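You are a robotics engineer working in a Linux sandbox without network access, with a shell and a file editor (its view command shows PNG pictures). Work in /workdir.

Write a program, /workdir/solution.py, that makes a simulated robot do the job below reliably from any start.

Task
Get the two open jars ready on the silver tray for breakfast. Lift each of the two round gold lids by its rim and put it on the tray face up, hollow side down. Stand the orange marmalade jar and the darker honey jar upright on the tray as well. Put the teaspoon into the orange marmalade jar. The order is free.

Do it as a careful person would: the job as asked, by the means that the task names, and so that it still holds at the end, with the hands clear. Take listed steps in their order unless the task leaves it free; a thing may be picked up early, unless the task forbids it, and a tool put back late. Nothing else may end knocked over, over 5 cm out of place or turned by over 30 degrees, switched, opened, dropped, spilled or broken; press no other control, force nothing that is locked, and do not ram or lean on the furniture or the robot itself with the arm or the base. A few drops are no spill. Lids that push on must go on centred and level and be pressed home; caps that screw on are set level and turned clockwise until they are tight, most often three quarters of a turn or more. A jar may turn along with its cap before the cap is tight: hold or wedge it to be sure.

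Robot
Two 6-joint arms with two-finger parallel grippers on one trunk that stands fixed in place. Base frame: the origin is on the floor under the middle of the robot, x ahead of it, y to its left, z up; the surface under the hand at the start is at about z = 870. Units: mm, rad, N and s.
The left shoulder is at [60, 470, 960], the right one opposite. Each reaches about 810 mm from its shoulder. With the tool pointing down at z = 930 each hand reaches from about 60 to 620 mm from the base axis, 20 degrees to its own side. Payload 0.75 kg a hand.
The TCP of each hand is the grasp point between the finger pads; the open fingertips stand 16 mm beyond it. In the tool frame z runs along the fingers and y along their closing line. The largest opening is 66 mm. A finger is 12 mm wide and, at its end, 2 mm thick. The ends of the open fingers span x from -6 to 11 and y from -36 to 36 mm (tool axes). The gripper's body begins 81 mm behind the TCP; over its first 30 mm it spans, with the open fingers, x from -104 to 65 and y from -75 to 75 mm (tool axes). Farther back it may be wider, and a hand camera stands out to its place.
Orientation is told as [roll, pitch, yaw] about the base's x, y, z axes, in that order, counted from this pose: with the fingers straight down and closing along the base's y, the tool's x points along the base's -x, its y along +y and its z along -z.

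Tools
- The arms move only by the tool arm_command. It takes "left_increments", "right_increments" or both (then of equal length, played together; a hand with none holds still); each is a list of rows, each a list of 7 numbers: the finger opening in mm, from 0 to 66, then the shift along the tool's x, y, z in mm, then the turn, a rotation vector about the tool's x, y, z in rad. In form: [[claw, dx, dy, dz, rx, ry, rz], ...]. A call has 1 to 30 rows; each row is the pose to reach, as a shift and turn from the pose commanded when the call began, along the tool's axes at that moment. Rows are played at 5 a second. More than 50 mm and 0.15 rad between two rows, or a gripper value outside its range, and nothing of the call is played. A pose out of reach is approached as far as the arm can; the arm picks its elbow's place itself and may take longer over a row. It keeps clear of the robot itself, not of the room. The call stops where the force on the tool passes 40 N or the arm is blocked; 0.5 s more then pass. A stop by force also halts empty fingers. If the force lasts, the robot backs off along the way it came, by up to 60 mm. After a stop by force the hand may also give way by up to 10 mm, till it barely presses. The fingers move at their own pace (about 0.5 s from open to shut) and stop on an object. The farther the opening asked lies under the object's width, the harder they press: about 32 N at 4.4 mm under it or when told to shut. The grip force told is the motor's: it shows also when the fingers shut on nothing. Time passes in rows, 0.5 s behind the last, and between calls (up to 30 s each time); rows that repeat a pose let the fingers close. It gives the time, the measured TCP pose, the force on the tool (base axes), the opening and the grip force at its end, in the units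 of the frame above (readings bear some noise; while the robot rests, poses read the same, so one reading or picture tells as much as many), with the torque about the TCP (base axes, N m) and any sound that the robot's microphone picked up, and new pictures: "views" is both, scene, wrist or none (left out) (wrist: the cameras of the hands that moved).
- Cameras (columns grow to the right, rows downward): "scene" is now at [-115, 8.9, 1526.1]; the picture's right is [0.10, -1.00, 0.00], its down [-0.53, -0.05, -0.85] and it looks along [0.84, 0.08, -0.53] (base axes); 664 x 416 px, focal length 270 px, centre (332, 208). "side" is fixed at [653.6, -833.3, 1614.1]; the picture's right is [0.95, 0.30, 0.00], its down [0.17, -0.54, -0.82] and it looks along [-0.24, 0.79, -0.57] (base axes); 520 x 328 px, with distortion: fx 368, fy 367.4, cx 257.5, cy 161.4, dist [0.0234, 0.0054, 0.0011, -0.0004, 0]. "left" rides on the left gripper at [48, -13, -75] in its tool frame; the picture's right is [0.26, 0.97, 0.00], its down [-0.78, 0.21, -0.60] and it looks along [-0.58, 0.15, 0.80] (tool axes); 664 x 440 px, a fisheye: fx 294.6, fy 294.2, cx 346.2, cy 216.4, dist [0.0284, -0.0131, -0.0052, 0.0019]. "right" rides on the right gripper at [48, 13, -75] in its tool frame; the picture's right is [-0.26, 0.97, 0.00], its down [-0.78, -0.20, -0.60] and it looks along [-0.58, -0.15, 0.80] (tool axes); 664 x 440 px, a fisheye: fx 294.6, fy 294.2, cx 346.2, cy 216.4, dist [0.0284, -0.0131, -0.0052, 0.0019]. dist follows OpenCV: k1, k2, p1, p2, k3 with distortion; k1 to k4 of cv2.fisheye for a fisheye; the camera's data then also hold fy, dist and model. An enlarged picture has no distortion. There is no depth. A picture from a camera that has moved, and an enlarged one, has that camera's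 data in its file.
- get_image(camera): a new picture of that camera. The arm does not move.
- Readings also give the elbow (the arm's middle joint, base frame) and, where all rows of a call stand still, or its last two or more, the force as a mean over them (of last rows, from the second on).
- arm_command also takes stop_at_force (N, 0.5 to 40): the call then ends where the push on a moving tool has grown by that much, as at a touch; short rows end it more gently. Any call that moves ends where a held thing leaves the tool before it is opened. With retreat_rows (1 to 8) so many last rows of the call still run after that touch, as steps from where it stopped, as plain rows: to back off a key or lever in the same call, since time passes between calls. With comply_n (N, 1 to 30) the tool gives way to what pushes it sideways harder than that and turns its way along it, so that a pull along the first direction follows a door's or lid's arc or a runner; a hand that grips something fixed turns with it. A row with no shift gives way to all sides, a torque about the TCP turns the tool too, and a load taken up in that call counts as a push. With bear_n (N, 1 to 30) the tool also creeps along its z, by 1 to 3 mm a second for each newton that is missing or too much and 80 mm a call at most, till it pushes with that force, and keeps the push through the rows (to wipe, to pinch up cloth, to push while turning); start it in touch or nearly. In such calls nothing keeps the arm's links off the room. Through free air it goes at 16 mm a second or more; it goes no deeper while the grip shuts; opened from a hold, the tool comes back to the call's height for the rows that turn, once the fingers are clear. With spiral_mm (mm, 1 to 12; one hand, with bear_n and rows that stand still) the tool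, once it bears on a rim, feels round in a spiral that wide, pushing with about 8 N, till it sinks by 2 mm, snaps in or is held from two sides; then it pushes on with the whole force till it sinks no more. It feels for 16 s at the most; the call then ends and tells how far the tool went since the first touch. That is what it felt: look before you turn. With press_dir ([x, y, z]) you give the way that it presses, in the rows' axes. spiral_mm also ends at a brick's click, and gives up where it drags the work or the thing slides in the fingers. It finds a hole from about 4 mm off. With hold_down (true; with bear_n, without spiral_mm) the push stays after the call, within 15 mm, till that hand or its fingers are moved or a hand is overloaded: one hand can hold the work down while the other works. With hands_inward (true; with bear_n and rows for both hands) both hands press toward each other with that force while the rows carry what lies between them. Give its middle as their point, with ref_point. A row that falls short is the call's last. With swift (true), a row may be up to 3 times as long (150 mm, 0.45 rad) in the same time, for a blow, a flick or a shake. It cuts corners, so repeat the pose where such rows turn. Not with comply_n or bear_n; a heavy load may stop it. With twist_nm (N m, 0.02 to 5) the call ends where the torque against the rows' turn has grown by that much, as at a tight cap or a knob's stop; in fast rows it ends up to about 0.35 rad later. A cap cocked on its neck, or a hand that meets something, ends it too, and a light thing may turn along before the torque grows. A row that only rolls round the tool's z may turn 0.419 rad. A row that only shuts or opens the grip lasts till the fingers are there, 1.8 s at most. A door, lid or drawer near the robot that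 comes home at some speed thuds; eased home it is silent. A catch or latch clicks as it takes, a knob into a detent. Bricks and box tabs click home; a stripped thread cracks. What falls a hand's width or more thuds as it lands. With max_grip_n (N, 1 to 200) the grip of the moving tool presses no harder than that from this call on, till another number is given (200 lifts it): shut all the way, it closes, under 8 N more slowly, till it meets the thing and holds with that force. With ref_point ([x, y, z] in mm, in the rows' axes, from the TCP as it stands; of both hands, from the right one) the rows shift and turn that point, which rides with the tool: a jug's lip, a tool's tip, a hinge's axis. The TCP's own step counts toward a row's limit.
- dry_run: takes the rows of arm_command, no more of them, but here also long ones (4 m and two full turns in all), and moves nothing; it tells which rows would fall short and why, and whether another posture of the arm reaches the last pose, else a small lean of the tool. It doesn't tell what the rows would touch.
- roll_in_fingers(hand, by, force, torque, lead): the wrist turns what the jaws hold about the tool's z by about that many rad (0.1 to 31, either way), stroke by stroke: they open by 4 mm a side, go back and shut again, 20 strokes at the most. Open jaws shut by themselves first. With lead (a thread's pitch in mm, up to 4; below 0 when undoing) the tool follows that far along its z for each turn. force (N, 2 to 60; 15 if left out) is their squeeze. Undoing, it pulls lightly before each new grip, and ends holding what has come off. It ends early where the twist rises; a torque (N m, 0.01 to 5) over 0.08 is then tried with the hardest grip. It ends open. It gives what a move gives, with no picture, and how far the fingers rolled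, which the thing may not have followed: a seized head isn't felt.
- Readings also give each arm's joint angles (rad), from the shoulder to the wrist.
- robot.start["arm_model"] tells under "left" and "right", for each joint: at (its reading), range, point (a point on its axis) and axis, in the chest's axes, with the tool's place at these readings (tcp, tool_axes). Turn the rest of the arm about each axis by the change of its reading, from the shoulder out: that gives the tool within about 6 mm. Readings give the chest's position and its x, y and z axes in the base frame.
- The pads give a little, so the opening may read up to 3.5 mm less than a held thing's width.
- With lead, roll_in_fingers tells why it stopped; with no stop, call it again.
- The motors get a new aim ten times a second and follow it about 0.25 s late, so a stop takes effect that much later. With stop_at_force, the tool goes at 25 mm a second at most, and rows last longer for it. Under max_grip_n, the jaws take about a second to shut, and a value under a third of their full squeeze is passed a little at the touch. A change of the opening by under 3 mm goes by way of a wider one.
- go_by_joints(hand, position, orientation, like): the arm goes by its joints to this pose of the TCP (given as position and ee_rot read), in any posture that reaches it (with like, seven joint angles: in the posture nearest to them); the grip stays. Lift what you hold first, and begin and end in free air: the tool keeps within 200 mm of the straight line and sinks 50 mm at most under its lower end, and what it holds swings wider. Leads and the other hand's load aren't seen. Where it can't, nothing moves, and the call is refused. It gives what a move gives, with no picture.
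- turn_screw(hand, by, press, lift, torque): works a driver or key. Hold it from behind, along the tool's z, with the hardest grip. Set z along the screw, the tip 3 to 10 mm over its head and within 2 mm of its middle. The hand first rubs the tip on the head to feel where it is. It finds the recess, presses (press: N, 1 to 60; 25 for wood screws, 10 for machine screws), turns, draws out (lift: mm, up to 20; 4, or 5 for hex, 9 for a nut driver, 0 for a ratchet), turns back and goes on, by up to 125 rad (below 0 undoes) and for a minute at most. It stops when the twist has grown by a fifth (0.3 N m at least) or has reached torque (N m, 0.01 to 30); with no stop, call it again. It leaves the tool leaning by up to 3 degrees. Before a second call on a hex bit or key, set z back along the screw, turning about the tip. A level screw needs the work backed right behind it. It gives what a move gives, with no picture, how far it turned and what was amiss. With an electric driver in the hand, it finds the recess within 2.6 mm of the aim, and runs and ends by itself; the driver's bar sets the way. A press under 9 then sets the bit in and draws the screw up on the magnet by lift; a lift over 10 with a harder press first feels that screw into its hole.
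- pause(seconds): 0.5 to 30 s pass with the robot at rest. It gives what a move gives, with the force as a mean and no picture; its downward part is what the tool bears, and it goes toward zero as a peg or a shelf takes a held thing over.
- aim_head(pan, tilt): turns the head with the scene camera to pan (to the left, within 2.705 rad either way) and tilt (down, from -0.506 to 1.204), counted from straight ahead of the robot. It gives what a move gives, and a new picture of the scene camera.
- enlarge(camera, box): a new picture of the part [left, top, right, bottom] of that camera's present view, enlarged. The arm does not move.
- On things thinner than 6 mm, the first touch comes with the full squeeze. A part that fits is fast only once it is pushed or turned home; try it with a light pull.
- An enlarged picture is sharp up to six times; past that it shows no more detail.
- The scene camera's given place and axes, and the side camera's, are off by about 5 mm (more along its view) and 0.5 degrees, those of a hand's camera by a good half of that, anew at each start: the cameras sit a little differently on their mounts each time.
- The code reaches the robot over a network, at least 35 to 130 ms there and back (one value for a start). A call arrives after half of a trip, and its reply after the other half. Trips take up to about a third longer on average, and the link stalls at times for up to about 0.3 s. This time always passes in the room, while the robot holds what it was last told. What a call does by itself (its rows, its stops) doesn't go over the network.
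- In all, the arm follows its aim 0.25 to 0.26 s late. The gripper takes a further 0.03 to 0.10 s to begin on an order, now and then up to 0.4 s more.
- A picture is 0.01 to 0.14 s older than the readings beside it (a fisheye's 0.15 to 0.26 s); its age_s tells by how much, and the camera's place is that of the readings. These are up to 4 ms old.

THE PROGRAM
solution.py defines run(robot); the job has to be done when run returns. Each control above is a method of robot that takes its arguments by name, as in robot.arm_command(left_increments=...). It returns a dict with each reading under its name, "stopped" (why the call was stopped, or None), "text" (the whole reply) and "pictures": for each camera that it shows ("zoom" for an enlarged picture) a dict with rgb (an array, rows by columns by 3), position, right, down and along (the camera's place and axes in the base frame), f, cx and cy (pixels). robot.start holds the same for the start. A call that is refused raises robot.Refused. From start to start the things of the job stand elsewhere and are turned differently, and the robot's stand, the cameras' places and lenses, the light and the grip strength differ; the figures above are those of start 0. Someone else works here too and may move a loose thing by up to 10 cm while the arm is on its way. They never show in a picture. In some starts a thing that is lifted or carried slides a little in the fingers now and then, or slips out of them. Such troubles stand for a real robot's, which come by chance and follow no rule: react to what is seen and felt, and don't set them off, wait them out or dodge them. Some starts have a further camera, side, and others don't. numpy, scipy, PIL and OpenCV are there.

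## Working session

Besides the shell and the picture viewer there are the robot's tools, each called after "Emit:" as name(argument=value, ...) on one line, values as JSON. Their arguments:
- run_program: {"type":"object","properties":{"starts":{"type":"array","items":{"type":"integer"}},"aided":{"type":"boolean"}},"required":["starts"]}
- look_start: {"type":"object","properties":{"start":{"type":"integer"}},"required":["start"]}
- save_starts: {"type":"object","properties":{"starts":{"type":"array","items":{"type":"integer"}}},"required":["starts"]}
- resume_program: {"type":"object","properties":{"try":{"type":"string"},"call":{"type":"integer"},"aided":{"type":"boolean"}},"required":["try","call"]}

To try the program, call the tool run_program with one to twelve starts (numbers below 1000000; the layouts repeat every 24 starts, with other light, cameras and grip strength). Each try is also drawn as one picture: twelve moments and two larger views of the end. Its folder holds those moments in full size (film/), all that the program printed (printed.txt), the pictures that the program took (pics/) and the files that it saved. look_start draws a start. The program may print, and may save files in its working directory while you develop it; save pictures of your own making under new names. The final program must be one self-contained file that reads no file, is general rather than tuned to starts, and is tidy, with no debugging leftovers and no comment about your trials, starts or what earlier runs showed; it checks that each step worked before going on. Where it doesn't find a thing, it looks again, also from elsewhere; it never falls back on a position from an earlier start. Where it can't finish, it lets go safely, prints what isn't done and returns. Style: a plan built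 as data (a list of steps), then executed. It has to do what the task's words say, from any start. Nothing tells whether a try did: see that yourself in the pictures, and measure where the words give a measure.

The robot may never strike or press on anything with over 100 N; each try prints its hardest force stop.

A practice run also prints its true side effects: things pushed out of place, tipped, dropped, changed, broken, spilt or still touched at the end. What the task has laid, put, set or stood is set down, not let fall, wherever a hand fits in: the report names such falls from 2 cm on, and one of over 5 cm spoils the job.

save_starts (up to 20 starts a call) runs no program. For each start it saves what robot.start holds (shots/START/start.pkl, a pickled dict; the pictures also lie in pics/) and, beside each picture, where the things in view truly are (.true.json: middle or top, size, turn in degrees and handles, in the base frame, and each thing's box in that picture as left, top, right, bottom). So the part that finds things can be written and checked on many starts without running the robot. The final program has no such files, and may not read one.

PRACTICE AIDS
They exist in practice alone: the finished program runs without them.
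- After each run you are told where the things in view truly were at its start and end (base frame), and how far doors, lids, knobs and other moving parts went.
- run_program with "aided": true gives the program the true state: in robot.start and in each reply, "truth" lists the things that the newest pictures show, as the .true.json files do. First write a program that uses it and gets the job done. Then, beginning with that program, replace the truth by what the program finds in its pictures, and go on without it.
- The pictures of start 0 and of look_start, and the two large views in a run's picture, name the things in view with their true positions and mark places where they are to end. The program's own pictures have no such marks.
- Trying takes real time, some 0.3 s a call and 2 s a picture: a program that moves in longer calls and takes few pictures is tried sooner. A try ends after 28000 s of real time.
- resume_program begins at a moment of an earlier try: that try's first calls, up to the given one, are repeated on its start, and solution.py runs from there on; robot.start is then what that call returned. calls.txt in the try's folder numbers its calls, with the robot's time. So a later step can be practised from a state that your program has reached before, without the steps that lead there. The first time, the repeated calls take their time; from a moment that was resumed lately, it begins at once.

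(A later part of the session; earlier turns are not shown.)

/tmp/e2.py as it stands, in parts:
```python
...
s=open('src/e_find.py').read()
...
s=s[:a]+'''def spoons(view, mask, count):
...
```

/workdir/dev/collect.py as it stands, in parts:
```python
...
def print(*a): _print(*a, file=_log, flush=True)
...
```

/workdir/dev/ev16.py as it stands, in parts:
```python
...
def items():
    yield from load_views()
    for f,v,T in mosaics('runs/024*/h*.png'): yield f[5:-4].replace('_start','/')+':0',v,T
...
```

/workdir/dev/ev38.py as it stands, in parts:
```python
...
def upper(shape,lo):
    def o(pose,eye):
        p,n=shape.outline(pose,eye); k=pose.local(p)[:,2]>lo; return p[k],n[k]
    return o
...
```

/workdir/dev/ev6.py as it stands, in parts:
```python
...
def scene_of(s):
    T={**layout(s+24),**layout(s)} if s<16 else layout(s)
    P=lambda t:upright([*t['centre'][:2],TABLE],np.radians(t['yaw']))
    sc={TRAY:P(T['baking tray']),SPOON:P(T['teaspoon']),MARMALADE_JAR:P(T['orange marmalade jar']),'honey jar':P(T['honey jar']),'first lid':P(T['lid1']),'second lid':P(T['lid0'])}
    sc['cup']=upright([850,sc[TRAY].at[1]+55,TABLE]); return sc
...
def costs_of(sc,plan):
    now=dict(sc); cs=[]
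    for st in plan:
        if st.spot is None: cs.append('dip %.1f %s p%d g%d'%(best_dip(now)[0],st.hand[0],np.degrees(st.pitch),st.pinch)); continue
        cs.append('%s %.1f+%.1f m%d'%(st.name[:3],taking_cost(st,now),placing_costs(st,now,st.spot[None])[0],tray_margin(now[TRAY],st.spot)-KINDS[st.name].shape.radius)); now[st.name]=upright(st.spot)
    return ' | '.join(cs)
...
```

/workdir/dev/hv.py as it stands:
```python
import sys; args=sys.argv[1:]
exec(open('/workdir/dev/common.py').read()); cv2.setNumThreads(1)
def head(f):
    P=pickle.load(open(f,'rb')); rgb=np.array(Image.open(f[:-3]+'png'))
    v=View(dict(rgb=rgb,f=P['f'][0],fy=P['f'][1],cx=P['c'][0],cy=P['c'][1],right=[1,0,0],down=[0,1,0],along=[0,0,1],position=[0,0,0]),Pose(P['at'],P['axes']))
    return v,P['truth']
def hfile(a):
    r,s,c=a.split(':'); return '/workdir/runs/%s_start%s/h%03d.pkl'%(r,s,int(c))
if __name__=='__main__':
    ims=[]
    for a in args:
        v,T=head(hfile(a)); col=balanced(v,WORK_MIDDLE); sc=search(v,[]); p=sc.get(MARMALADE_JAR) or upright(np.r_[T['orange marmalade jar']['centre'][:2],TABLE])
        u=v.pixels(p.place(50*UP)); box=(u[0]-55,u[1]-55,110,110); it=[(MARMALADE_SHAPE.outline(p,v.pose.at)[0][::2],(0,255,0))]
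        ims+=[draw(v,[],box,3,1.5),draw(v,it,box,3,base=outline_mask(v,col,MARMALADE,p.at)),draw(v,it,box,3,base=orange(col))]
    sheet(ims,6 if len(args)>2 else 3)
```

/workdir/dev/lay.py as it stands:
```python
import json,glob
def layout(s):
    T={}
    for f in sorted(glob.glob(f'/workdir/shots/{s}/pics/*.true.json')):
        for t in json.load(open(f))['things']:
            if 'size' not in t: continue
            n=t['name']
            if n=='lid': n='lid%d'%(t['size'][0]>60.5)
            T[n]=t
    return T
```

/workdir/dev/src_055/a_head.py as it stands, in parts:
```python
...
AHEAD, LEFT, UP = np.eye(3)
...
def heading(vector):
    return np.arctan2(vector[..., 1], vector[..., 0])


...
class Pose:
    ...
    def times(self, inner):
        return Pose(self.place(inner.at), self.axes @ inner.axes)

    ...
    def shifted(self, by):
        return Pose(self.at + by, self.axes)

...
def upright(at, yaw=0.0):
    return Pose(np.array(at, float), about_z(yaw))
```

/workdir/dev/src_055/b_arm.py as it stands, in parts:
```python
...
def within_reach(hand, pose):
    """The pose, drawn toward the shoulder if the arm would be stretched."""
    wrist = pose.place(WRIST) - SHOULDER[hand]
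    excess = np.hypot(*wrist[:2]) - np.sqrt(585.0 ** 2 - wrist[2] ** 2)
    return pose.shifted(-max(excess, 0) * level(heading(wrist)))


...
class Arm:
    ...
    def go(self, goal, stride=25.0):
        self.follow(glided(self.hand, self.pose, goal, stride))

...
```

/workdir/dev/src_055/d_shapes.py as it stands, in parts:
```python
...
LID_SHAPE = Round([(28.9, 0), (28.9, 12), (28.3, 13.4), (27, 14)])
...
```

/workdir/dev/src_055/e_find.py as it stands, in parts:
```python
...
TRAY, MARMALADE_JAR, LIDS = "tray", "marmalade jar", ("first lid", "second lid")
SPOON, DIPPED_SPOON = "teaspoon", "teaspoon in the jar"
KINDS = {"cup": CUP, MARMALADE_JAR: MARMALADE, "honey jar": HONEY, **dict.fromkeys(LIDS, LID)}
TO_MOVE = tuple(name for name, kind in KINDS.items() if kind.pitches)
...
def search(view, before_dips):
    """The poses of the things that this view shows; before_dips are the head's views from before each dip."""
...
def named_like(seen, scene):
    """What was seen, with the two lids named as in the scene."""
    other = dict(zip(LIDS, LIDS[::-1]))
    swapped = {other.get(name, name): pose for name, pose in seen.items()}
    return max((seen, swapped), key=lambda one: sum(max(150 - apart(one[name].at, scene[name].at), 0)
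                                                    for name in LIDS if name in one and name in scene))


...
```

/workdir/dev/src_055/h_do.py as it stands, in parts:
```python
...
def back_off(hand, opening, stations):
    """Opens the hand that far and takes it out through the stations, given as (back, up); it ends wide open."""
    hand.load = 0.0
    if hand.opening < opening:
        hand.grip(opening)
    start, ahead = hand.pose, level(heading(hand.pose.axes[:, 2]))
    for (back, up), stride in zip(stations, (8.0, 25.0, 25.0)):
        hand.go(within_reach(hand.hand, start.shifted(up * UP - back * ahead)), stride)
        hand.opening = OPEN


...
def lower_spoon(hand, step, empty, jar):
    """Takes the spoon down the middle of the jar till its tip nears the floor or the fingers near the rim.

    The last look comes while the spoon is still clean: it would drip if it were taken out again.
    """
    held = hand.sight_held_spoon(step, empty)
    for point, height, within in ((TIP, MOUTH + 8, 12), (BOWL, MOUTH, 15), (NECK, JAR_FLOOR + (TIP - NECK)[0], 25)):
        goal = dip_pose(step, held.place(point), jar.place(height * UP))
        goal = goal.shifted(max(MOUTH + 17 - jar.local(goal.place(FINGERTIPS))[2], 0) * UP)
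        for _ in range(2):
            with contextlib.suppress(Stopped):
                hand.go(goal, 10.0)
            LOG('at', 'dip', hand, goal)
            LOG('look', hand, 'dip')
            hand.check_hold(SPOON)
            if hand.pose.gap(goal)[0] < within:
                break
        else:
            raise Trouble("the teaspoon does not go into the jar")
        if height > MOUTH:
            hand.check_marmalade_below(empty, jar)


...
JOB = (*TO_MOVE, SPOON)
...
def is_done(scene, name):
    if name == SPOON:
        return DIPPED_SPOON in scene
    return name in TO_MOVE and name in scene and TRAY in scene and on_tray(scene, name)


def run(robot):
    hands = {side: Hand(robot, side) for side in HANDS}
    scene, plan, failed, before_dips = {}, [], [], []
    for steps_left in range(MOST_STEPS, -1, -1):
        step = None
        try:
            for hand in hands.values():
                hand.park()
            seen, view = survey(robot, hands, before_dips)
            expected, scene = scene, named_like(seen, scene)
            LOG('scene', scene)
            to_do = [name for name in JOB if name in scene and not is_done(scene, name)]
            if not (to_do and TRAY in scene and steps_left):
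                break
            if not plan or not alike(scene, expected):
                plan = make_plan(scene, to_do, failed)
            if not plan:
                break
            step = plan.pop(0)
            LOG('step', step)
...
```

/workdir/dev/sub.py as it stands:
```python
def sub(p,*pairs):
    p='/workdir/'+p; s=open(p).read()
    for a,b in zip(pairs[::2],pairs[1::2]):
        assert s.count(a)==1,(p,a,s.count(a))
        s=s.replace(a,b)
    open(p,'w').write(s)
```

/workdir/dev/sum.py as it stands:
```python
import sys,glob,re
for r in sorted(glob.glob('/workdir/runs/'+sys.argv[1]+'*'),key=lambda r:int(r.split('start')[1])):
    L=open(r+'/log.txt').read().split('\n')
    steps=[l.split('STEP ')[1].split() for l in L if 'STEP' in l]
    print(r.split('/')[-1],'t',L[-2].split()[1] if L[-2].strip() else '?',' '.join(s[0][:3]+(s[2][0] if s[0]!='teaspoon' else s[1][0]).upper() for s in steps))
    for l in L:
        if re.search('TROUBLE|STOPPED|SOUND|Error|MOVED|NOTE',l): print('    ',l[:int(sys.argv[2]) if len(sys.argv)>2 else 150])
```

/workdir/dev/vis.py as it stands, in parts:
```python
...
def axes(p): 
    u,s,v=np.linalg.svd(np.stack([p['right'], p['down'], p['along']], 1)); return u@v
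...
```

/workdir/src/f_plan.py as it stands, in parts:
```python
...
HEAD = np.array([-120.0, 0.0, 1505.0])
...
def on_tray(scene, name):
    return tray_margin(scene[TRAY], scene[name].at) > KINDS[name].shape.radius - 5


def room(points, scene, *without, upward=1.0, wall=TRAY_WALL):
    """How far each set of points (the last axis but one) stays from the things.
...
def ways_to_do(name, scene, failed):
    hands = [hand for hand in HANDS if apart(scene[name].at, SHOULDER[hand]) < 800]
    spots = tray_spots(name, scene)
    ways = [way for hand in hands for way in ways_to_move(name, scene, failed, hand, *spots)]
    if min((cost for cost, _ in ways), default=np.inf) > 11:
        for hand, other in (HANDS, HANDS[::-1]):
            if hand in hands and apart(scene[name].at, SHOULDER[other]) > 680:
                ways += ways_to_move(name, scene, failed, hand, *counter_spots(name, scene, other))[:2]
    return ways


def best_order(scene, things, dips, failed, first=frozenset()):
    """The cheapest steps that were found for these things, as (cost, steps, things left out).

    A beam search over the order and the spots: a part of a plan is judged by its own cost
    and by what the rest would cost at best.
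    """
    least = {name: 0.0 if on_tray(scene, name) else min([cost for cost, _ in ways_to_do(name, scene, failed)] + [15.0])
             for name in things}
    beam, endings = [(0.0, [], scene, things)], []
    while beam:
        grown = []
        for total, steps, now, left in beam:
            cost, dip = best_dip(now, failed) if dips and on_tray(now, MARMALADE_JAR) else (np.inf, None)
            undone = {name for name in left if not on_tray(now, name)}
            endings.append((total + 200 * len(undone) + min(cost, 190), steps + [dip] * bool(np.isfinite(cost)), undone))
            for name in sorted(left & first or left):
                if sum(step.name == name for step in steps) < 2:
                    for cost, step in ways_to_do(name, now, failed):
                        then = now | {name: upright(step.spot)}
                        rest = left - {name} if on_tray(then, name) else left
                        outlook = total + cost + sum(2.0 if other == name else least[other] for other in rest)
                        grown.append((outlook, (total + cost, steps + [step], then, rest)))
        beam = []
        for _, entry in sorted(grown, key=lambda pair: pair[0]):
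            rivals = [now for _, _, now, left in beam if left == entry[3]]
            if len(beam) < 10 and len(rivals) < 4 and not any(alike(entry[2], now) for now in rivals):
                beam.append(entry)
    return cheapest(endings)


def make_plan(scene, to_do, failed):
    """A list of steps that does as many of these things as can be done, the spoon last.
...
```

```bash
cd /workdir && python - <<'E'
exec(open('dev/sub.py').read())
sub('src/h_do.py',
'''def run(robot):
''','''def hidden_lids(scene, earlier):
    """The lids that lay on the tray earlier and are now out of sight behind a jar."""
    jars = {name: pose for name, pose in scene.items() if name in KINDS and KINDS[name].glass}
    return {name: earlier[name] for name in LIDS if name not in scene and is_done(earlier, name)
            and room(np.linspace(earlier[name].at, HEAD, 60), jars) < LID_SHAPE.radius}


def run(robot):
''',
'''            expected, scene = scene, named_like(seen, scene)
''','''            expected, scene = scene, named_like(seen, scene)
            scene |= hidden_lids(scene, expected)
''')
E
sh dev/build.sh; grep -E "scene|STEP" runs/055_start147/log.txt | cut -c1-230; cat dev/ev48.py
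```

```text
  7     8 scene fir [ 455. -553.][-15.   6.] sec [456. -41.][-14.  -2.] tra [ 544. -302.][-16.  -3.] tea [ 298. -278.][-12.   2.] cup [ 822. -241.] mar [605.  73.][-22.  -3.] hon [ 718. -554.][-22.   7.] 0.96 /0.51/1.0 0.94 /0.72/
  7     8 STEP first lid right 25 0.0 0 [ 502. -386.  870.]
 38    78 scene fir [ 509. -391.][-12.   2.] sec [456. -41.][-14.  -2.] tra [ 544. -302.][-16.  -3.] tea [ 298. -278.][-12.   2.] cup [ 822. -241.] mar [606.  73.][-21.  -3.] hon [ 719. -554.][-21.   7.] 0.96 /0.52/1.0 0.94 /0.72/
 38    78 STEP second lid right 25 0.0 0 [ 516. -190.  870.]
 69   127 scene sec [ 522. -190.][-12.  -1.] fir [ 509. -391.][-12.   2.] tra [ 544. -302.][-16.  -3.] tea [ 298. -278.][-12.   2.] cup [ 822. -241.] mar [606.  73.][-21.  -3.] hon [ 719. -554.][-21.   7.] 0.96 /0.52/1.0 0.94 /0.7
 69   127 STEP honey jar right 55 0.0 30 [ 600. -414.  870.]
104   187 scene sec [ 522. -190.][-12.  -1.] fir [ 509. -391.][-12.   2.] tra [ 544. -302.][-16.  -3.] tea [ 298. -278.][-12.   2.] cup [ 822. -241.] mar [606.  73.][-21.  -3.] hon [ 612. -432.][-13.   2.] 0.96 /0.51/1.0 0.94 /0.7
104   187 STEP first lid right 25 0.0 0 [ 501.3 -385.7  870. ]
136   252 scene sec [ 523. -190.][-11.  -1.] fir [ 506. -387.][-11.   2.] tra [ 544. -302.][-16.  -3.] tea [ 298. -278.][-12.   2.] cup [ 822. -241.] mar [606.  73.][-21.  -3.] hon [ 612. -432.][-14.   2.] 0.96 /0.51/1.0 0.94 /0.7
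136   252 STEP second lid right 25 0.0 0 [ 516.9 -189.8  870. ]
170   300 scene sec [ 523. -190.][-12.  -1.] fir [ 506. -387.][-11.   2.] tra [ 544. -302.][-16.  -3.] tea [ 298. -278.][-12.   2.] cup [ 823. -251.] mar [606.  73.][-21.  -3.] hon [ 612. -432.][-14.   2.] 0.96 /0.51/1.0 0.94 /0.7
170   300 STEP marmalade jar left 65 0.0 0 [525. -40. 870.]
202   354 scene sec [ 523. -190.][-12.  -1.] fir [ 506. -387.][-11.   2.] tra [ 544. -302.][-16.  -3.] tea [ 298. -278.][-12.   2.] cup [ 822. -241.] mar [531. -34.][-18.  -1.] hon [ 612. -432.][-14.   2.] 0.96 /0.52/1.0 0.95 /0.7
202   354 STEP marmalade jar right 55 0.0 0 [ 586.3 -260.3  870. ]
235   411 scene sec [ 523. -190.][-12.  -1.] fir [ 506. -387.][-11.   2.] tra [ 544. -302.][-16.  -3.] tea [ 298. -278.][-12.   2.] cup [ 822. -241.] mar [ 596. -269.][-14.   3.] hon [ 612. -432.][-14.   2.] 0.96 /0.51/1.0 0.89 /0
235   411 STEP teaspoon right 0 0.0 0.0 -51
257   454 scene sec [ 523. -190.][-12.  -1.] fir [ 506. -387.][-11.   2.] tra [ 544. -302.][-16.  -3.] tea [ 328. -210.][-13.   0.] cup [ 822. -241.] mar [ 595. -269.][-15.   3.] hon [ 612. -432.][-14.   2.] 0.96 /0.51/1.0 0.89 /0
257   454 STEP teaspoon right 0 0.0 0.0 -51
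296   535 scene sec [ 523. -190.][-12.  -1.] fir [ 506. -387.][-11.   2.] tea [ 596. -270.] tra [ 544. -302.][-16.  -3.] cup [ 822. -241.] mar [ 596. -270.][-14.   2.] hon [ 613. -433.][-13.   1.] 0.96 /0.52/1.0 0.9 /0.82/1.0 0.47
import os; os.environ['OMP_NUM_THREADS']='1'; os.environ['OPENBLAS_NUM_THREADS']='1'
__name__='x'; exec(open('dev/ev6.py').read())
for dx,dy in eval(sys.argv[1]):
  for s in range(24):
    sc={n:p.shifted(np.array([dx*(p.at[0]+100)/700,dy,0])) for n,p in scene_of(s).items()}
    t0=time.time(); plan=make_plan(sc,list(JOB),[]); now=dict(sc)
    for st in plan:
        if st.spot is not None: now[st.name]=upright(st.spot)
    miss=[n for n in TO_MOVE if not on_tray(now,n)]+([] if plan and plan[-1].name==SPOON else [SPOON])
    print(s,dx,dy,'%.0fs'%(time.time()-t0),len(plan),'MISS %s'%miss if miss else '',costs_of(sc,plan),flush=True)
```

Emit:
run_program(starts=[146,149,143], aided=true)

```text
start 146: the program ran to its end; ended at 376 s after 200 calls; force stops 0; side effects: none; picture: runs/056_start146/film.png
truly, at the start (base frame, mm): lid middle [470.0, 164.0, 877.0], turned -180.0 degrees; baking tray middle [596.0, -141.0, 879.0], turned -3.0 degrees; lid middle [470.0, -356.0, 877.0], turned -180.0 degrees; honey jar middle [666.0, -478.0, 918.0], turned -40.0 degrees; orange marmalade jar middle [724.0, 230.0, 921.0], turned -118.0 degrees; teaspoon middle [316.0, 86.0, 877.0], turned 72.0 degrees
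truly, at the end (base frame, mm): lid middle [478.0, -82.0, 881.0], turned 164.0 degrees; baking tray middle [596.0, -141.0, 879.0], turned -3.0 degrees; lid middle [508.0, -162.0, 881.0], turned -161.0 degrees; honey jar middle [638.0, -181.0, 922.0], turned -14.0 degrees; orange marmalade jar middle [553.0, -78.0, 925.0], turned -146.0 degrees; teaspoon middle [567.0, -75.0, 946.0], turned -153.0 degrees; hob power key middle [399.0, -925.0, 874.0], slid to -0.0 (shut 0.0, open 2.0)
truly, parts that move: hob power key slides from 0 (shut) to 2 (open) mm: -0 at the start, -0 to -0 on the way, -0 at the end; island upper wide drawer slides from 0 (shut) to 430 (open) mm: 0 at the start, 0 to 0 on the way, 0 at the end
Lids and jars are on the tray, the teaspoon is in the marmalade.

start 149: the program ran to its end; ended at 304 s after 171 calls; force stops 0; side effects: none; picture: runs/056_start149/film.png
truly, at the start (base frame, mm): lid middle [470.0, 205.0, 877.0], turned 180.0 degrees; baking tray middle [560.0, -55.0, 879.0], turned -90.0 degrees; lid middle [470.0, -315.0, 877.0], turned 180.0 degrees; honey jar middle [584.0, -445.0, 918.0], turned 123.0 degrees; orange marmalade jar middle [624.0, 350.0, 921.0], turned -155.0 degrees; teaspoon middle [327.0, -49.0, 877.0], turned 44.0 degrees
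truly, at the end (base frame, mm): lid middle [502.0, 53.0, 881.0], turned 169.0 degrees; baking tray middle [560.0, -55.0, 879.0], turned -90.0 degrees; lid middle [509.0, -173.0, 881.0], turned -167.0 degrees; honey jar middle [610.0, -176.0, 922.0], turned 147.0 degrees; orange marmalade jar middle [549.0, -17.0, 925.0], turned 175.0 degrees; teaspoon middle [559.0, -18.0, 943.0], turned -116.0 degrees
truly, parts that move: hob power key slides from 0 (shut) to 2 (open) mm: -0 at the start, -0 to -0 on the way, -0 at the end; hob minus key slides from 0 (shut) to 2 (open) mm: -0 at the start, -0 to -0 on the way, -0 at the end; island upper wide drawer slides from 0 (shut) to 430 (open) mm: 0 at the start, 0 to 0 on the way, 0 at the end
Lids and jars are on the tray, the teaspoon is in the marmalade.

start 143: the program ran to its end; ended at 288 s after 148 calls; force stops 0; side effects: none; picture: runs/056_start143/film.png
truly, at the start (base frame, mm): lid middle [470.0, 149.0, 877.0], turned -180.0 degrees; baking tray middle [586.0, -125.0, 879.0], turned 3.0 degrees; lid middle [470.0, -371.0, 877.0], turned -180.0 degrees; honey jar middle [667.0, -487.0, 918.0], turned -66.0 degrees; orange marmalade jar middle [706.0, 170.0, 921.0], turned 79.0 degrees; teaspoon middle [338.0, 113.0, 877.0], turned -152.0 degrees
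truly, at the end (base frame, mm): lid middle [470.0, 149.0, 877.0], turned -180.0 degrees; baking tray middle [586.0, -125.0, 879.0], turned 3.0 degrees; lid middle [471.0, -185.0, 881.0], turned -159.0 degrees; honey jar middle [610.0, -172.0, 922.0], turned -39.0 degrees; orange marmalade jar middle [471.0, -71.0, 925.0], turned 50.0 degrees; teaspoon middle [477.0, -72.0, 943.0], turned 168.0 degrees; hob power key middle [399.0, -875.0, 874.0], slid to -0.0 (shut 0.0, open 2.0); hob minus key middle [399.0, -915.0, 874.0], slid to -0.0 (shut 0.0, open 2.0)
truly, parts that move: hob power key slides from 0 (shut) to 2 (open) mm: -0 at the start, -0 to -0 on the way, -0 at the end; hob minus key slides from 0 (shut) to 2 (open) mm: -0 at the start, -0 to -0 on the way, -0 at the end; island upper wide drawer slides from 0 (shut) to 430 (open) mm: 0 at the start, 0 to 0 on the way, 0 at the end
Not done: second lid
```

```bash
cd /workdir && grep -E "scene|STEP|TROUBLE|NOTE|Error" runs/056_start143/log.txt | cut -c1-200; echo; grep -E "scene|STEP|TROUBLE|NOTE" runs/055_start143/log.txt | cut -c1-200 | head -12; python dev/sum.py 056 | grep -v NOTE; cat dev/ev6.py
```

```text
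  7    12 scene fir [ 483. -378.][13. -7.] tra [ 592. -132.][ 6. -7.] hon [ 683. -496.][16. -9.] cup [869. -68.] tea [352. 110.][14. -4.] mar [718. 166.][12. -4.] sec [482. 145.][12. -4.] 0.95 /0.65/1
  7    12 STEP marmalade jar left 65 0.0 60 [477.6 -81.  870. ]
 43   105 scene fir [ 483. -378.][13. -7.] tra [ 600. -132.][14. -7.] hon [ 683. -496.][16. -9.] cup [869. -68.] tea [352. 110.][14. -4.] mar [482. -75.][15. -5.] sec [482. 145.][12. -4.] 0.96 /0.65/1
 43   105 STEP honey jar right 45 0.0 0 [ 622.5 -186.7  870. ]
 77   161 scene fir [ 483. -378.][13. -7.] tra [ 602. -132.][16. -7.] hon [ 629. -178.][19. -6.] cup [869. -68.] tea [352. 110.][14. -4.] mar [482. -75.][15. -5.] sec [482. 145.][12. -4.] 0.96 /0.65/1
 77   161 STEP first lid right 25 0.0 0 [ 482.6 -192.9  870. ]
108   208 scene fir [ 488. -191.][17. -6.] tra [ 602. -132.][16. -7.] hon [ 629. -178.][19. -6.] cup [870. -68.] tea [352. 110.][14. -4.] mar [482. -75.][15. -5.] sec [482. 145.][12. -4.] 0.97 /0.65/1
108   208 STEP teaspoon left 0 0.0 0.0 -51
148   288 scene fir [ 488. -191.][17. -6.] tra [ 600. -132.][14. -7.] hon [ 629. -178.][19. -6.] cup [869. -68.] tea [487. -76.] mar [487. -76.][16. -5.] sec [482. 145.][12. -4.] 0.97 /0.65/1.0 0.89 /

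  7    12 scene mar [718. 167.][12. -3.] tra [ 598. -132.][12. -7.] sec [482. 145.][12. -4.] fir [ 483. -378.][13. -7.] hon [ 683. -496.][16. -9.] cup [870. -68.] tea [352. 110.][14. -4.] 0.96 /0.64/1
  7    12 STEP first lid right 25 0.0 0 [ 515.3 -163.7  870. ]
 41    85 scene mar [718. 167.][12. -3.] tra [ 600. -132.][14. -7.] sec [482. 145.][12. -4.] fir [ 521. -158.][18. -6.] hon [ 683. -496.][16. -9.] cup [870. -68.] tea [352. 110.][14. -4.] 0.97 /0.64/1
 41    85 STEP honey jar right 45 0.0 0 [ 627.8 -172.7  870. ]
 76   142 scene mar [718. 167.][12. -3.] tra [ 602. -132.][16. -7.] sec [482. 145.][12. -4.] fir [ 521. -158.][18. -6.] hon [ 634. -163.][20. -6.] cup [870. -68.] tea [352. 110.][14. -4.] 0.97 /0.64/1
 76   142 STEP second lid left 25 0.0 0 [405.  40. 870.]
108   192 scene mar [718. 167.][12. -3.] tra [ 600. -132.][14. -7.] fir [ 521. -158.][18. -6.] sec [405.  38.][11. -5.] hon [ 633. -163.][19. -6.] cup [870. -68.] tea [352. 110.][14. -4.] 0.97 /0.65/1
108   192 STEP second lid right 35 0.0 0 [552.9 -63.9 870. ]
137   242 scene mar [718. 167.][12. -3.] tra [ 602. -132.][16. -7.] sec [562. -66.][18. -5.] fir [ 521. -158.][18. -6.] hon [ 634. -163.][20. -6.] cup [870. -68.] tea [352. 110.][14. -4.] 0.97 /0.64/1
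137   242 STEP marmalade jar left 65 0.0 60 [469.6 -81.6 870. ]
174   308 NOTE missing ['second lid']
177   312 NOTE missing ['second lid']
056_start143 t 288 marL honR firR teaL
     130   251 MOVED teaspoon [338.0, 113.0, 877.0] -> [339.0, 110.0, 877.0] yaw -152.0 -> -151.0 tilt 6
     138   268 MOVED orange marmalade jar [467.0, -70.0, 925.0] -> [471.0, -71.0, 925.0] yaw 51.0 -> 50.0 tilt 0
056_start146 t 376 firR honR secL marL teaR teaR
     152   279 MOVED teaspoon [316.0, 86.0, 877.0] -> [316.0, 87.0, 877.0] yaw 72.0 -> 77.0 tilt 18
     157   288 TROUBLE the teaspoon is not in the right hand
056_start149 t 304 honR marL firR secL teaR
     165   294 STOPPED stopped in row 11 (right hand): the arm was blocked; the commanded pose is now the measured one
     165   294 TROUBLE the right arm was stopped: stopped in row 11 (right hand): the arm was blocked; the commanded pose is now the measured one
exec(open('dev/common.py').read()); exec(open('dev/lay.py').read())
def scene_of(s):
    T={**layout(s+24),**layout(s)} if s<16 else layout(s)
    P=lambda t:upright([*t['centre'][:2],TABLE],np.radians(t['yaw']))
    sc={TRAY:P(T['baking tray']),SPOON:P(T['teaspoon']),MARMALADE_JAR:P(T['orange marmalade jar']),'honey jar':P(T['honey jar']),'first lid':P(T['lid1']),'second lid':P(T['lid0'])}
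    sc['cup']=upright([850,sc[TRAY].at[1]+55,TABLE]); return sc
def picture(sc,plan,s):
    im=np.full((300,480,3),255,np.uint8); y0=sc[TRAY].at[1]; px=lambda p:(int(240-(p[1]-y0)/3),int(310-p[0]/3))
    cv2.polylines(im,[np.array([px(sc[TRAY].place([a*195,b*135,0])) for a,b in((1,1),(1,-1),(-1,-1),(-1,1))])],True,(0,0,0))
    col={MARMALADE_JAR:(255,128,0),'honey jar':(120,0,0),'cup':(255,0,0)}
    for n in KINDS:
        if n in sc: cv2.circle(im,px(sc[n].at),int(KINDS[n].shape.radius/3),col.get(n,(190,170,0)),1)
    cv2.line(im,px(sc[SPOON].place([-70,0,0])),px(sc[SPOON].place([70,0,0])),(0,0,0)); cv2.circle(im,px(sc[SPOON].place([45,0,0])),5,(0,0,0))
    for k,st in enumerate(plan):
        if st.spot is not None: cv2.circle(im,px(st.spot),int(KINDS[st.name].shape.radius/3),col.get(st.name,(190,170,0)),-1)
    for k,st in enumerate(plan):
        p=st.spot if st.spot is not None else sc[SPOON].at
        cv2.putText(im,'%d%s%d%s%s'%(k,st.hand[0].upper(),round(np.degrees(st.pitch)),'*' if st.skew else '','d' if st.draw else ''),(px(p)[0]-18,px(p)[1]-12),0,.4,(0,0,255),1)
    im=im[20:240,80:400].copy(); cv2.putText(im,str(s),(5,20),0,.6,(0,0,0),2); return im
def costs_of(sc,plan):
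    now=dict(sc); cs=[]
    for st in plan:
        if st.spot is None: cs.append('dip %.1f %s p%d g%d'%(best_dip(now)[0],st.hand[0],np.degrees(st.pitch),st.pinch)); continue
        cs.append('%s %.1f+%.1f m%d'%(st.name[:3],taking_cost(st,now),placing_costs(st,now,st.spot[None])[0],tray_margin(now[TRAY],st.spot)-KINDS[st.name].shape.radius)); now[st.name]=upright(st.spot)
    return ' | '.join(cs)
if __name__=='__main__':
  ims=[]
  for s in [int(a) for a in sys.argv[1:]] or range(24):
    sc=scene_of(s); t0=time.time(); plan=make_plan(sc,(*TO_MOVE,SPOON),[])
    print(s,'%.1fs'%(time.time()-t0),len(plan),costs_of(sc,plan)); ims.append(picture(sc,plan,s))
  sheet(ims,4)
```

```bash
cd /workdir && cat > dev/ev53.py <<'E'
import os; os.environ['OMP_NUM_THREADS']='1'; os.environ['OPENBLAS_NUM_THREADS']='1'
__name__='x'; exec(open('dev/ev6.py').read())
import sys; args=sys.argv[1:]; sys.argv=sys.argv[:1]
exec(open('dev/hv.py').read().split("def head")[1].join(['def head','']).split("if __name__")[0])
def scene_at(a):
    v,T=head(hfile(a)); return search(v,[])
def show(plan): return ' '.join('%s%s%d%s%s'%(s.name[:3],s.hand[0].upper(),np.degrees(s.pitch),'d%d'%s.draw if s.draw else '',s.spot[:2].round() if s.spot is not None else s.pinch) for s in plan)
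if args:
  for a in args:
    sc=scene_at(a); print({n:(p.at[:2].round(),round(np.degrees(heading(p.axes[:,0])))) for n,p in sc.items()})
    things=frozenset(n for n in TO_MOVE if not on_tray(sc,n))
    for n in sorted(things):
        print(n,[ '%.1f %s'%(c,show([s])) for c,s in ways_to_do(n,sc,[])])
    t0=time.time(); c,p,left=best_order(sc,things,True,[]); print('%.0fs'%(time.time()-t0),c,show(p),left)
    if left:
        t0=time.time(); c,p,left=best_order(sc,things,True,[],first=left); print('%.0fs'%(time.time()-t0),c,show(p),left)
E
python dev/ev53.py 056:143:7 055:143:7
```

```text
{'cup': (array([869., -68.]), 0), 'marmalade jar': (array([718., 166.]), 0), 'honey jar': (array([ 683., -496.]), 0), 'first lid': (array([ 483., -378.]), 0), 'second lid': (array([482., 145.]), 0), 'tray': (array([ 592., -132.]), 3), 'teaspoon': (array([352., 110.]), -150)}
first lid ['0.8 firR25[ 509. -164.]', '1.0 firR25[ 507. -108.]', '1.1 firR25[ 565. -161.]', '1.7 firR35[ 563. -105.]']
honey jar ['1.4 honR45[ 622. -173.]', '1.6 honR45[ 566. -175.]', '1.7 honR45[ 591. -118.]', '1.9 honR45[ 510. -178.]']
marmalade jar ['14.0 marL65d60[478. -81.]', '21.5 marL75d30[534. -79.]', '49.5 marL75[ 480. -137.]', '63.1 marL75[589. -62.]', '32.2 marL65d90[565.  80.]', '33.1 marL65d90[445.  80.]']
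second lid ['10.5 secL35[478. -81.]', '18.1 secL45[534. -79.]', '20.6 secL45[ 466. -138.]']
18s 220.77496908327066 marL65d60[478. -81.] honR45[ 622. -187.] firR25[ 483. -193.] teaL0-51 {'second lid'}
15s 275.2603796489227 secL35[478. -81.] firR25[ 579. -161.] honR65[ 678. -170.] marL65d90[485.  80.] marR65[631. -74.] set()
{'cup': (array([870., -68.]), 0), 'marmalade jar': (array([718., 167.]), 0), 'honey jar': (array([ 683., -496.]), 0), 'first lid': (array([ 483., -378.]), 0), 'second lid': (array([482., 145.]), 0), 'tray': (array([ 598., -132.]), 3), 'teaspoon': (array([352., 110.]), -150)}
first lid ['0.8 firR25[ 515. -164.]', '1.0 firR25[ 513. -108.]', '1.1 firR25[ 571. -161.]', '1.7 firR35[ 569. -105.]']
honey jar ['1.4 honR45[ 628. -173.]', '1.6 honR45[ 572. -175.]', '1.7 honR45[ 597. -118.]', '1.9 honR45[ 516. -178.]']
marmalade jar ['13.3 marL65d30[484. -81.]', '17.3 marL75[540. -79.]', '50.6 marL75[ 486. -137.]', '32.2 marL65d90[565.  80.]', '33.1 marL65d90[445.  80.]']
second lid ['11.4 secL35[484. -81.]', '19.1 secL45[540. -79.]', '21.6 secL45[ 472. -138.]', '12.9 secL25[405.  40.]', '15.0 secL25[445.  80.]']
18s 56.75020424374596 honR45[ 628. -173.] firR25[ 515. -164.] secL25[405.  40.] secR35[553. -64.] marL65d60[470. -82.] teaL0-51 set()
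```

```bash
cd /workdir && python - <<'E'
__name__='x'; exec(open('dev/ev6.py').read())
for s in range(24):
    sc=scene_of(s); t=sc[TRAY].at
    f=lambda n:'(%3d,%4d)'%(sc[n].at[0],sc[n].at[1]-t[1])
    print('%2d tray (%3d,%4d) %4d'%(s,t[0],t[1],np.degrees(heading(sc[TRAY].axes[:,0]))),'lids',f(LIDS[0]),f(LIDS[1]),'mar',f(MARMALADE_JAR),'hon',f('honey jar'),'tea',f(SPOON),'%4d'%np.degrees(heading(sc[SPOON].axes[:,0])))
E
grep -E "STOPPED|TROUBLE|dip|below|pair|spoon left|scene" runs/056_start149/log.txt | tail -12 | cut -c1-200
```

```text
 0 tray (560,  96)  -90 lids (470, 260) (470,-260) mar (702, 263) hon (660,-379) tea (361, 190) -111
 1 tray (560,  14)  -90 lids (470, 260) (470,-260) mar (709, 288) hon (619,-371) tea (325,   6)  -54
 2 tray (596,-141)   -3 lids (470, 305) (470,-215) mar (724, 371) hon (666,-337) tea (316, 227)   72
 3 tray (560,-299)  -90 lids (470, 260) (470,-260) mar (627, 375) hon (740,-262) tea (310,  20)   61
 4 tray (560, -60)  -90 lids (470, 260) (470,-260) mar (579, 316) hon (639,-400) tea (340, 153) -159
 5 tray (560, -55)  -90 lids (470, 260) (470,-260) mar (624, 405) hon (584,-390) tea (327,   6)   44
 6 tray (584,-129)   91 lids (470, 271) (470,-249) mar (615, 373) hon (557,-337) tea (340, 167)  170
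 7 tray (560, -48)  -90 lids (470, 260) (470,-260) mar (734, 282) hon (746,-235) tea (318, 164)   47
 8 tray (560, 193)  -90 lids (470, 260) (470,-260) mar (734, 264) hon (562,-342) tea (366, -42)  -89
 9 tray (560, -20)  -90 lids (470, 260) (470,-260) mar (560, 336) hon (637,-315) tea (359, 226)  -91
10 tray (571, 110)  -87 lids (470, 245) (470,-275) mar (638, 279) hon (653,-334) tea (321,  20)   21
11 tray (560, -85)  -90 lids (470, 260) (470,-260) mar (697, 328) hon (699,-256) tea (348, 154)   50
12 tray (594,-372)   -1 lids (470, 254) (470,-266) mar (695, 214) hon (704,-244) tea (286, 190)   91
13 tray (610, 132)  -90 lids (520, 260) (520,-260) mar (631, 377) hon (630,-308) tea (389,  94) -112
14 tray (560,  82)  -90 lids (470, 260) (470,-260) mar (688, 337) hon (656,-369) tea (324,  28)  -96
15 tray (560, 217)  -90 lids (470, 260) (470,-260) mar (689, 265) hon (601,-342) tea (339, 120)   58
16 tray (610, 145)  -90 lids (520, 260) (520,-260) mar (727, 271) hon (719,-275) tea (397, 183) -106
17 tray (569,-108)   88 lids (470, 266) (470,-254) mar (645, 374) hon (650,-260) tea (332,  94)   24
18 tray (560, 145)  -90 lids (470, 260) (470,-260) mar (568, 272) hon (585,-311) tea (328,  87)   17
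19 tray (591, 104)    0 lids (470, 286) (470,-234) mar (572, 243) hon (547,-355) tea (344, -20)  -86
20 tray (543, 131)    3 lids (470, 271) (470,-249) mar (661, 266) hon (555,-295) tea (345, 234)   63
21 tray (595,  50)  -90 lids (505, 260) (505,-260) mar (596, 374) hon (746,-358) tea (405,  18)  115
22 tray (560, 101)  -90 lids (470, 260) (470,-260) mar (714, 319) hon (695,-316) tea (357, -63)  -55
23 tray (586,-125)    3 lids (470, 274) (470,-246) mar (706, 295) hon (667,-362) tea (338, 238) -152
131   226 scene mar [548.  -5.][-1. 12.] sec [504.  64.][ 2. 11.] hon [ 608. -165.][-2. 11.] tra [556. -46.][-4.  9.] tea [327. -38.][ 0. 11.] fir [ 509. -162.][-0. 11.] cup [845.   9.] 0.99 /0.56/0.9
159   283   pair 1.34 tilt 73 [ 0. -1. 16.] true [561.0, 0.0] foot [1014.0, 1153.0] tilt 73 yaw -119.0
160   285   dip err [0.1 1.2 0.8] deg [-0.1 -0.1 -0.1] w 8.1 F [2.3 0.7 5.8] q [0.78, 0.52, 1.17, 0.01, 0.13, 2.97]
160   285   look dip true [561.0, 2.0] foot [989.0, 1128.0] tilt 73 yaw -119.0
161   285   below 0.84 area 1968
162   287   dip err [-0.5 -2.1 -1.4] deg [ 0.1  0.3 -0.2] w 8.1 F [21.  -0.2 -3. ] q [0.77, 0.51, 1.3, 0.0, 0.01, 2.97]
162   287   look dip true [558.0, -8.0] foot [953.0, 1092.0] tilt 73 yaw -121.0
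163   290   dip err [-0.5 -0.1  0.1] deg [ 0.   0.1 -0. ] w 8.1 F [3.6 0.8 5.6] q [0.77, 0.57, 1.44, 0.0, -0.19, 2.97]
163   290   look dip true [560.0, -19.0] foot [886.0, 1025.0] tilt 73 yaw -121.0
165   294 STOPPED stopped in row 11 (right hand): the arm was blocked; the commanded pose is now the measured one
165   294 TROUBLE the right arm was stopped: stopped in row 11 (right hand): the arm was blocked; the commanded pose is now the measured one
171   304 scene mar [549.  -6.][-0. 11.] sec [504.  64.][ 2. 11.] hon [ 609. -165.][-1. 11.] tra [556. -46.][-4.  9.] tea [549.  -6.] fir [ 509. -162.][-0. 11.] cup [845.   9.] 0.98 /0.56/0.9 0.74 /0.
```

```bash
cd /workdir && awk '$1>=160' runs/056_start149/joints.txt; grep -c "arm was blocked" runs/05[1-6]*/log.txt | grep -v ":0"
```

```text
160 r n 5 q   783   517  1168     6   128  2969 | lag     1     8     0     6     6    -2 | z 1109.3 F [2.3 0.6 5.8]
162 r n 7 q   770   507  1299     0    13  2971 | lag     0    48     4     0    -2     2 | z 1073.7 F [21.  -0.2 -3. ]
163 r n12 q   767   568  1435     0  -186  2971 | lag     3     6     2     0    10    -1 | z 1006.3 F [3.6 0.8 5.6]
164 r n 4 q   766   568  1436    -4  -189  2970 | lag     2     6     4    -4     6    -1 | z 1006.1 F [3.1 1.2 5.9]
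165 r n12 q   763   499  1374    -5   -64  2793 | lag    -2    47    30    -1   -22  -177 | z 1057.9 F [4.1 1.6 3. ]
167 r n36 q  -498  -273  1559     5  1889     9 | lag     4    28    29     5    -5    11 | z 1149.5 F [10.2  0.5  7.3]
runs/053_start125/log.txt:2
runs/056_start149/log.txt:2
```

```bash
cd /workdir && python - <<'E'
exec(open('dev/sub.py').read())
sub('src/h_do.py',
'''        hand.go(within_reach(hand.hand, start.shifted(up * UP - back * ahead)), stride)
''','''        with contextlib.suppress(Stopped):
            hand.go(within_reach(hand.hand, start.shifted(up * UP - back * ahead)), stride)
''')
sub('src/f_plan.py',
'''    if min((cost for cost, _ in ways), default=np.inf) > 11:
''','''    if min((cost for cost, _ in ways), default=np.inf) > 5:
''',
'''                        then = now | {name: upright(step.spot)}
''','''                        cost, then = cost + 3 * on_tray(now, name), now | {name: upright(step.spot)}
''')
E
cat > dev/ev54.py <<'E'
import os,sys; os.environ['OMP_NUM_THREADS']='1'; os.environ['OPENBLAS_NUM_THREADS']='1'
ARG=sys.argv[1:]; sys.argv=sys.argv[:1]
exec(open('dev/ev53.py').read())
def perturbed(s,seed):
    rng=np.random.default_rng(seed*100+s); dx,dy=rng.normal(0,11),rng.normal(0,7)
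    sc={n:p.shifted(np.array([dx*(p.at[0]+100)/700+rng.normal(0,1.5),dy+rng.normal(0,1.5),0])) for n,p in scene_of(s).items()}
    sc[TRAY]=sc[TRAY].times(upright((0,0,0),rng.normal(0,.01))).shifted(np.array([rng.normal(0,4),0,0]))
    return sc
def missing(sc,plan):
    now=dict(sc)
    for st in plan:
        if st.spot is not None: now[st.name]=upright(st.spot)
    return [n for n in TO_MOVE if not on_tray(now,n)]+([] if plan and plan[-1].name==SPOON else [SPOON])
if ARG:
  for seed in eval(ARG[1]):
    for s in eval(ARG[0]):
        sc=perturbed(s,seed); t0=time.time(); plan=make_plan(sc,list(JOB),[]); miss=missing(sc,plan)
        print(s,seed,'%.0fs'%(time.time()-t0),len(plan),'MISS %s'%miss if miss else '',costs_of(sc,plan),flush=True)
E
python dev/ev53.py 056:143:7 | tail -2; (timeout 540 python dev/ev54.py "[23,2,3,12]" "range(0,5)" > dev/o1.txt &) ; timeout 520 python dev/ev54.py "[15,8,19,20,6,17]" "range(0,4)" > dev/o2.txt; cat dev/o1.txt dev/o2.txt | sort -n | cut -c1-200
```

```text
second lid ['10.5 secL35[478. -81.]', '18.1 secL45[534. -79.]', '20.6 secL45[ 466. -138.]', '13.0 secL25[405.  40.]', '15.0 secL25[445.  80.]']
19s 100.2393196375975 firR25[ 509. -164.] honR45[ 622. -173.] secL25[405.  40.] marL65d90[485.  80.] marL75[534. -79.] secL45[ 465. -110.] teaL0-51 set()
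2 0 23s 5  hon 0.0+0.9 m41 | sec 0.0+0.6 m61 | fir 0.0+8.8 m33 | mar 0.0+12.8 m12 | dip 2.7 r p8 g-51
2 1 20s 5  sec 0.0+0.6 m61 | fir 0.0+7.6 m33 | hon 0.0+0.9 m41 | mar 0.0+12.6 m26 | dip 4.3 r p8 g-51
2 2 18s 6  sec 0.0+0.6 m61 | fir 0.0+8.9 m23 | hon 0.0+0.9 m41 | mar 1.8+6.1 m-104 | mar 0.0+4.5 m26 | dip 8.6 r p8 g-51
2 3 19s 5  hon 0.0+0.9 m41 | sec 0.0+0.6 m61 | fir 0.0+8.3 m33 | mar 0.0+11.4 m12 | dip 2.6 r p8 g-51
3 0 26s 6  fir 0.7+0.5 m37 | sec 0.6+0.5 m47 | hon 8.9+0.5 m26 | mar 0.2+0.6 m-135 | mar 6.2+0.7 m39 | dip 0.0 r p0 g-51
3 1 28s 6  fir 0.7+0.5 m37 | sec 0.7+0.5 m47 | hon 8.1+0.5 m27 | mar 0.0+0.7 m-127 | mar 7.2+0.7 m40 | dip 0.0 r p0 g-51
3 2 31s 6  fir 0.7+0.5 m37 | sec 0.6+0.6 m47 | hon 6.2+0.5 m26 | mar 0.0+0.4 m-117 | mar 0.0+0.7 m40 | dip 0.0 r p0 g-51
3 3 30s 6  fir 0.7+0.5 m37 | sec 0.3+0.5 m47 | hon 6.3+0.5 m27 | mar 0.0+0.4 m-118 | mar 0.0+0.7 m40 | dip 0.0 r p0 g-51
6 0 14s 6  hon 0.0+0.7 m30 | mar 0.0+0.8 m26 | fir 0.0+1.0 m-143 | fir 0.0+1.3 m33 | sec 3.2+1.3 m33 | dip 2.7 l p0 g-51
6 1 13s 6  mar 0.0+0.8 m26 | sec 3.0+0.7 m61 | hon 0.0+0.7 m31 | fir 0.0+1.0 m-138 | fir 0.0+1.5 m33 | dip 4.2 l p0 g-51
6 2 16s 6  sec 2.7+0.7 m61 | hon 0.0+0.7 m30 | mar 0.0+0.8 m26 | fir 0.0+1.0 m-142 | fir 0.0+1.5 m33 | dip 4.4 l p0 g-51
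6 3 16s 6  mar 0.0+0.8 m26 | sec 4.2+0.7 m61 | hon 0.0+0.7 m30 | fir 0.0+2.0 m-123 | fir 0.0+1.5 m33 | dip 3.8 l p0 g-51
8 0 18s 6  mar 0.0+0.7 m39 | sec 4.3+0.5 m37 | hon 0.0+0.6 m-120 | hon 0.0+2.0 m26 | fir 0.3+1.5 m33 | dip 0.0 l p0 g-51
8 1 18s 6  sec 7.4+0.5 m37 | fir 0.3+0.7 m61 | mar 7.4+0.6 m40 | hon 0.0+0.8 m-137 | hon 0.0+2.5 m55 | dip 0.0 l p0 g-51
8 2 18s 6  fir 0.3+0.6 m61 | sec 5.3+0.5 m37 | hon 0.0+0.6 m-122 | hon 0.0+3.0 m26 | mar 0.0+5.3 m26 | dip 0.7 l p0 g-51
8 3 21s 6  sec 5.6+0.6 m61 | fir 0.3+0.6 m61 | mar 0.0+1.2 m25 | hon 0.0+0.8 m-128 | hon 0.0+2.8 m27 | dip 1.9 l p0 g-51
12 0 25s 5  hon 0.0+0.7 m31 | fir 0.0+0.6 m47 | sec 0.0+0.8 m61 | mar 11.5+0.9 m25 | dip 1.4 r p0 g-51
12 1 19s 5  fir 0.0+0.6 m47 | hon 0.0+0.7 m31 | mar 9.5+0.7 m53 | sec 0.0+2.3 m33 | dip 0.4 r p0 g-51
12 2 26s 5  fir 0.0+0.6 m47 | hon 0.0+0.8 m30 | sec 0.0+0.8 m61 | mar 9.5+0.9 m25 | dip 1.4 r p0 g-51
15 0 19s 6  sec 2.4+0.5 m37 | fir 0.3+0.7 m61 | mar 0.0+0.6 m40 | hon 0.0+0.7 m-105 | hon 0.0+1.5 m26 | dip 0.1 l p0 g-51
15 1 17s 6  sec 4.0+0.5 m37 | fir 0.3+0.7 m61 | mar 0.0+0.6 m39 | hon 0.0+0.8 m-119 | hon 0.0+2.0 m40 | dip 0.1 l p0 g-51
15 2 18s 6  mar 0.0+0.6 m39 | sec 2.9+0.5 m37 | hon 0.0+1.0 m-117 | hon 0.0+2.5 m40 | fir 0.3+1.5 m33 | dip 0.0 l p0 g-51
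15 3 19s 6  mar 0.0+0.5 m39 | sec 3.1+0.5 m37 | hon 0.0+1.0 m-120 | hon 0.0+1.0 m69 | fir 0.3+1.3 m33 | dip 0.4 l p0 g-51
17 0 13s 5  fir 0.0+3.9 m33 | hon 0.0+0.5 m31 | sec 1.0+1.2 m33 | mar 0.0+5.9 m25 | dip 1.4 r p0 g-51
17 1 11s 5  fir 0.0+3.3 m33 | hon 0.0+0.5 m30 | sec 0.0+1.3 m33 | mar 0.0+1.9 m26 | dip 1.4 r p0 g-51
17 2 10s 5  hon 0.0+0.5 m31 | fir 0.0+3.3 m33 | sec 0.3+1.2 m33 | mar 0.0+3.0 m25 | dip 1.4 r p0 g-51
17 3 12s 5  fir 0.0+3.5 m33 | hon 0.0+0.5 m31 | sec 0.1+1.3 m33 | mar 0.0+4.6 m26 | dip 1.4 r p0 g-51
19 0 13s 5  fir 0.0+1.5 m37 | sec 0.0+4.8 m33 | hon 0.0+9.3 m27 | mar 0.0+0.6 m26 | dip 1.4 l p0 g-51
19 1 15s 6  fir 0.0+1.5 m37 | sec 0.0+4.9 m33 | mar 0.0+0.7 m68 | hon 0.0+0.7 m-113 | hon 0.0+3.9 m27 | dip 8.1 l p0 g-51
19 2 16s 5  fir 0.0+2.4 m33 | sec 0.0+4.1 m33 | hon 0.0+7.8 m27 | mar 0.0+0.6 m26 | dip 1.4 l p0 g-51
19 3 15s 5  fir 0.0+1.9 m37 | sec 0.0+5.0 m33 | mar 0.0+0.6 m25 | hon 0.0+11.0 m27 | dip 1.5 l p0 g-51
20 0 13s 5  fir 0.0+0.7 m61 | sec 0.0+4.4 m33 | hon 0.0+6.2 m26 | mar 0.0+0.7 m40 | dip 1.4 l p0 g-51
20 1 13s 5  fir 0.0+0.8 m61 | sec 0.1+4.2 m33 | hon 0.0+5.6 m26 | mar 0.0+0.7 m40 | dip 1.4 l p0 g-51
20 2 11s 5  fir 0.0+0.7 m61 | sec 0.5+3.5 m33 | hon 0.0+2.2 m27 | mar 0.0+0.7 m40 | dip 1.4 l p0 g-51
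20 3 12s 5  fir 0.0+0.7 m61 | sec 0.0+4.9 m33 | hon 0.0+7.8 m27 | mar 0.0+0.7 m40 | dip 1.4 l p0 g-51
23 0 20s 5  sec 0.0+0.6 m61 | fir 0.8+8.0 m33 | hon 0.0+1.0 m41 | mar 0.3+4.7 m12 | dip 9.7 l p0 g-51
23 1 23s 5  hon 0.0+1.0 m41 | sec 0.0+0.6 m61 | fir 0.8+6.6 m33 | mar 0.0+6.2 m25 | dip 9.8 l p0 g-51
23 2 20s 5  sec 0.0+0.6 m61 | fir 0.8+8.1 m33 | hon 0.0+1.0 m41 | mar 0.0+4.7 m12 | dip 9.6 l p0 g-51
23 3 18s 5  sec 0.0+0.7 m61 | hon 0.0+1.0 m41 | mar 0.2+2.5 m26 | fir 0.8+8.4 m23 | dip 8.8 l p0 g-51
```

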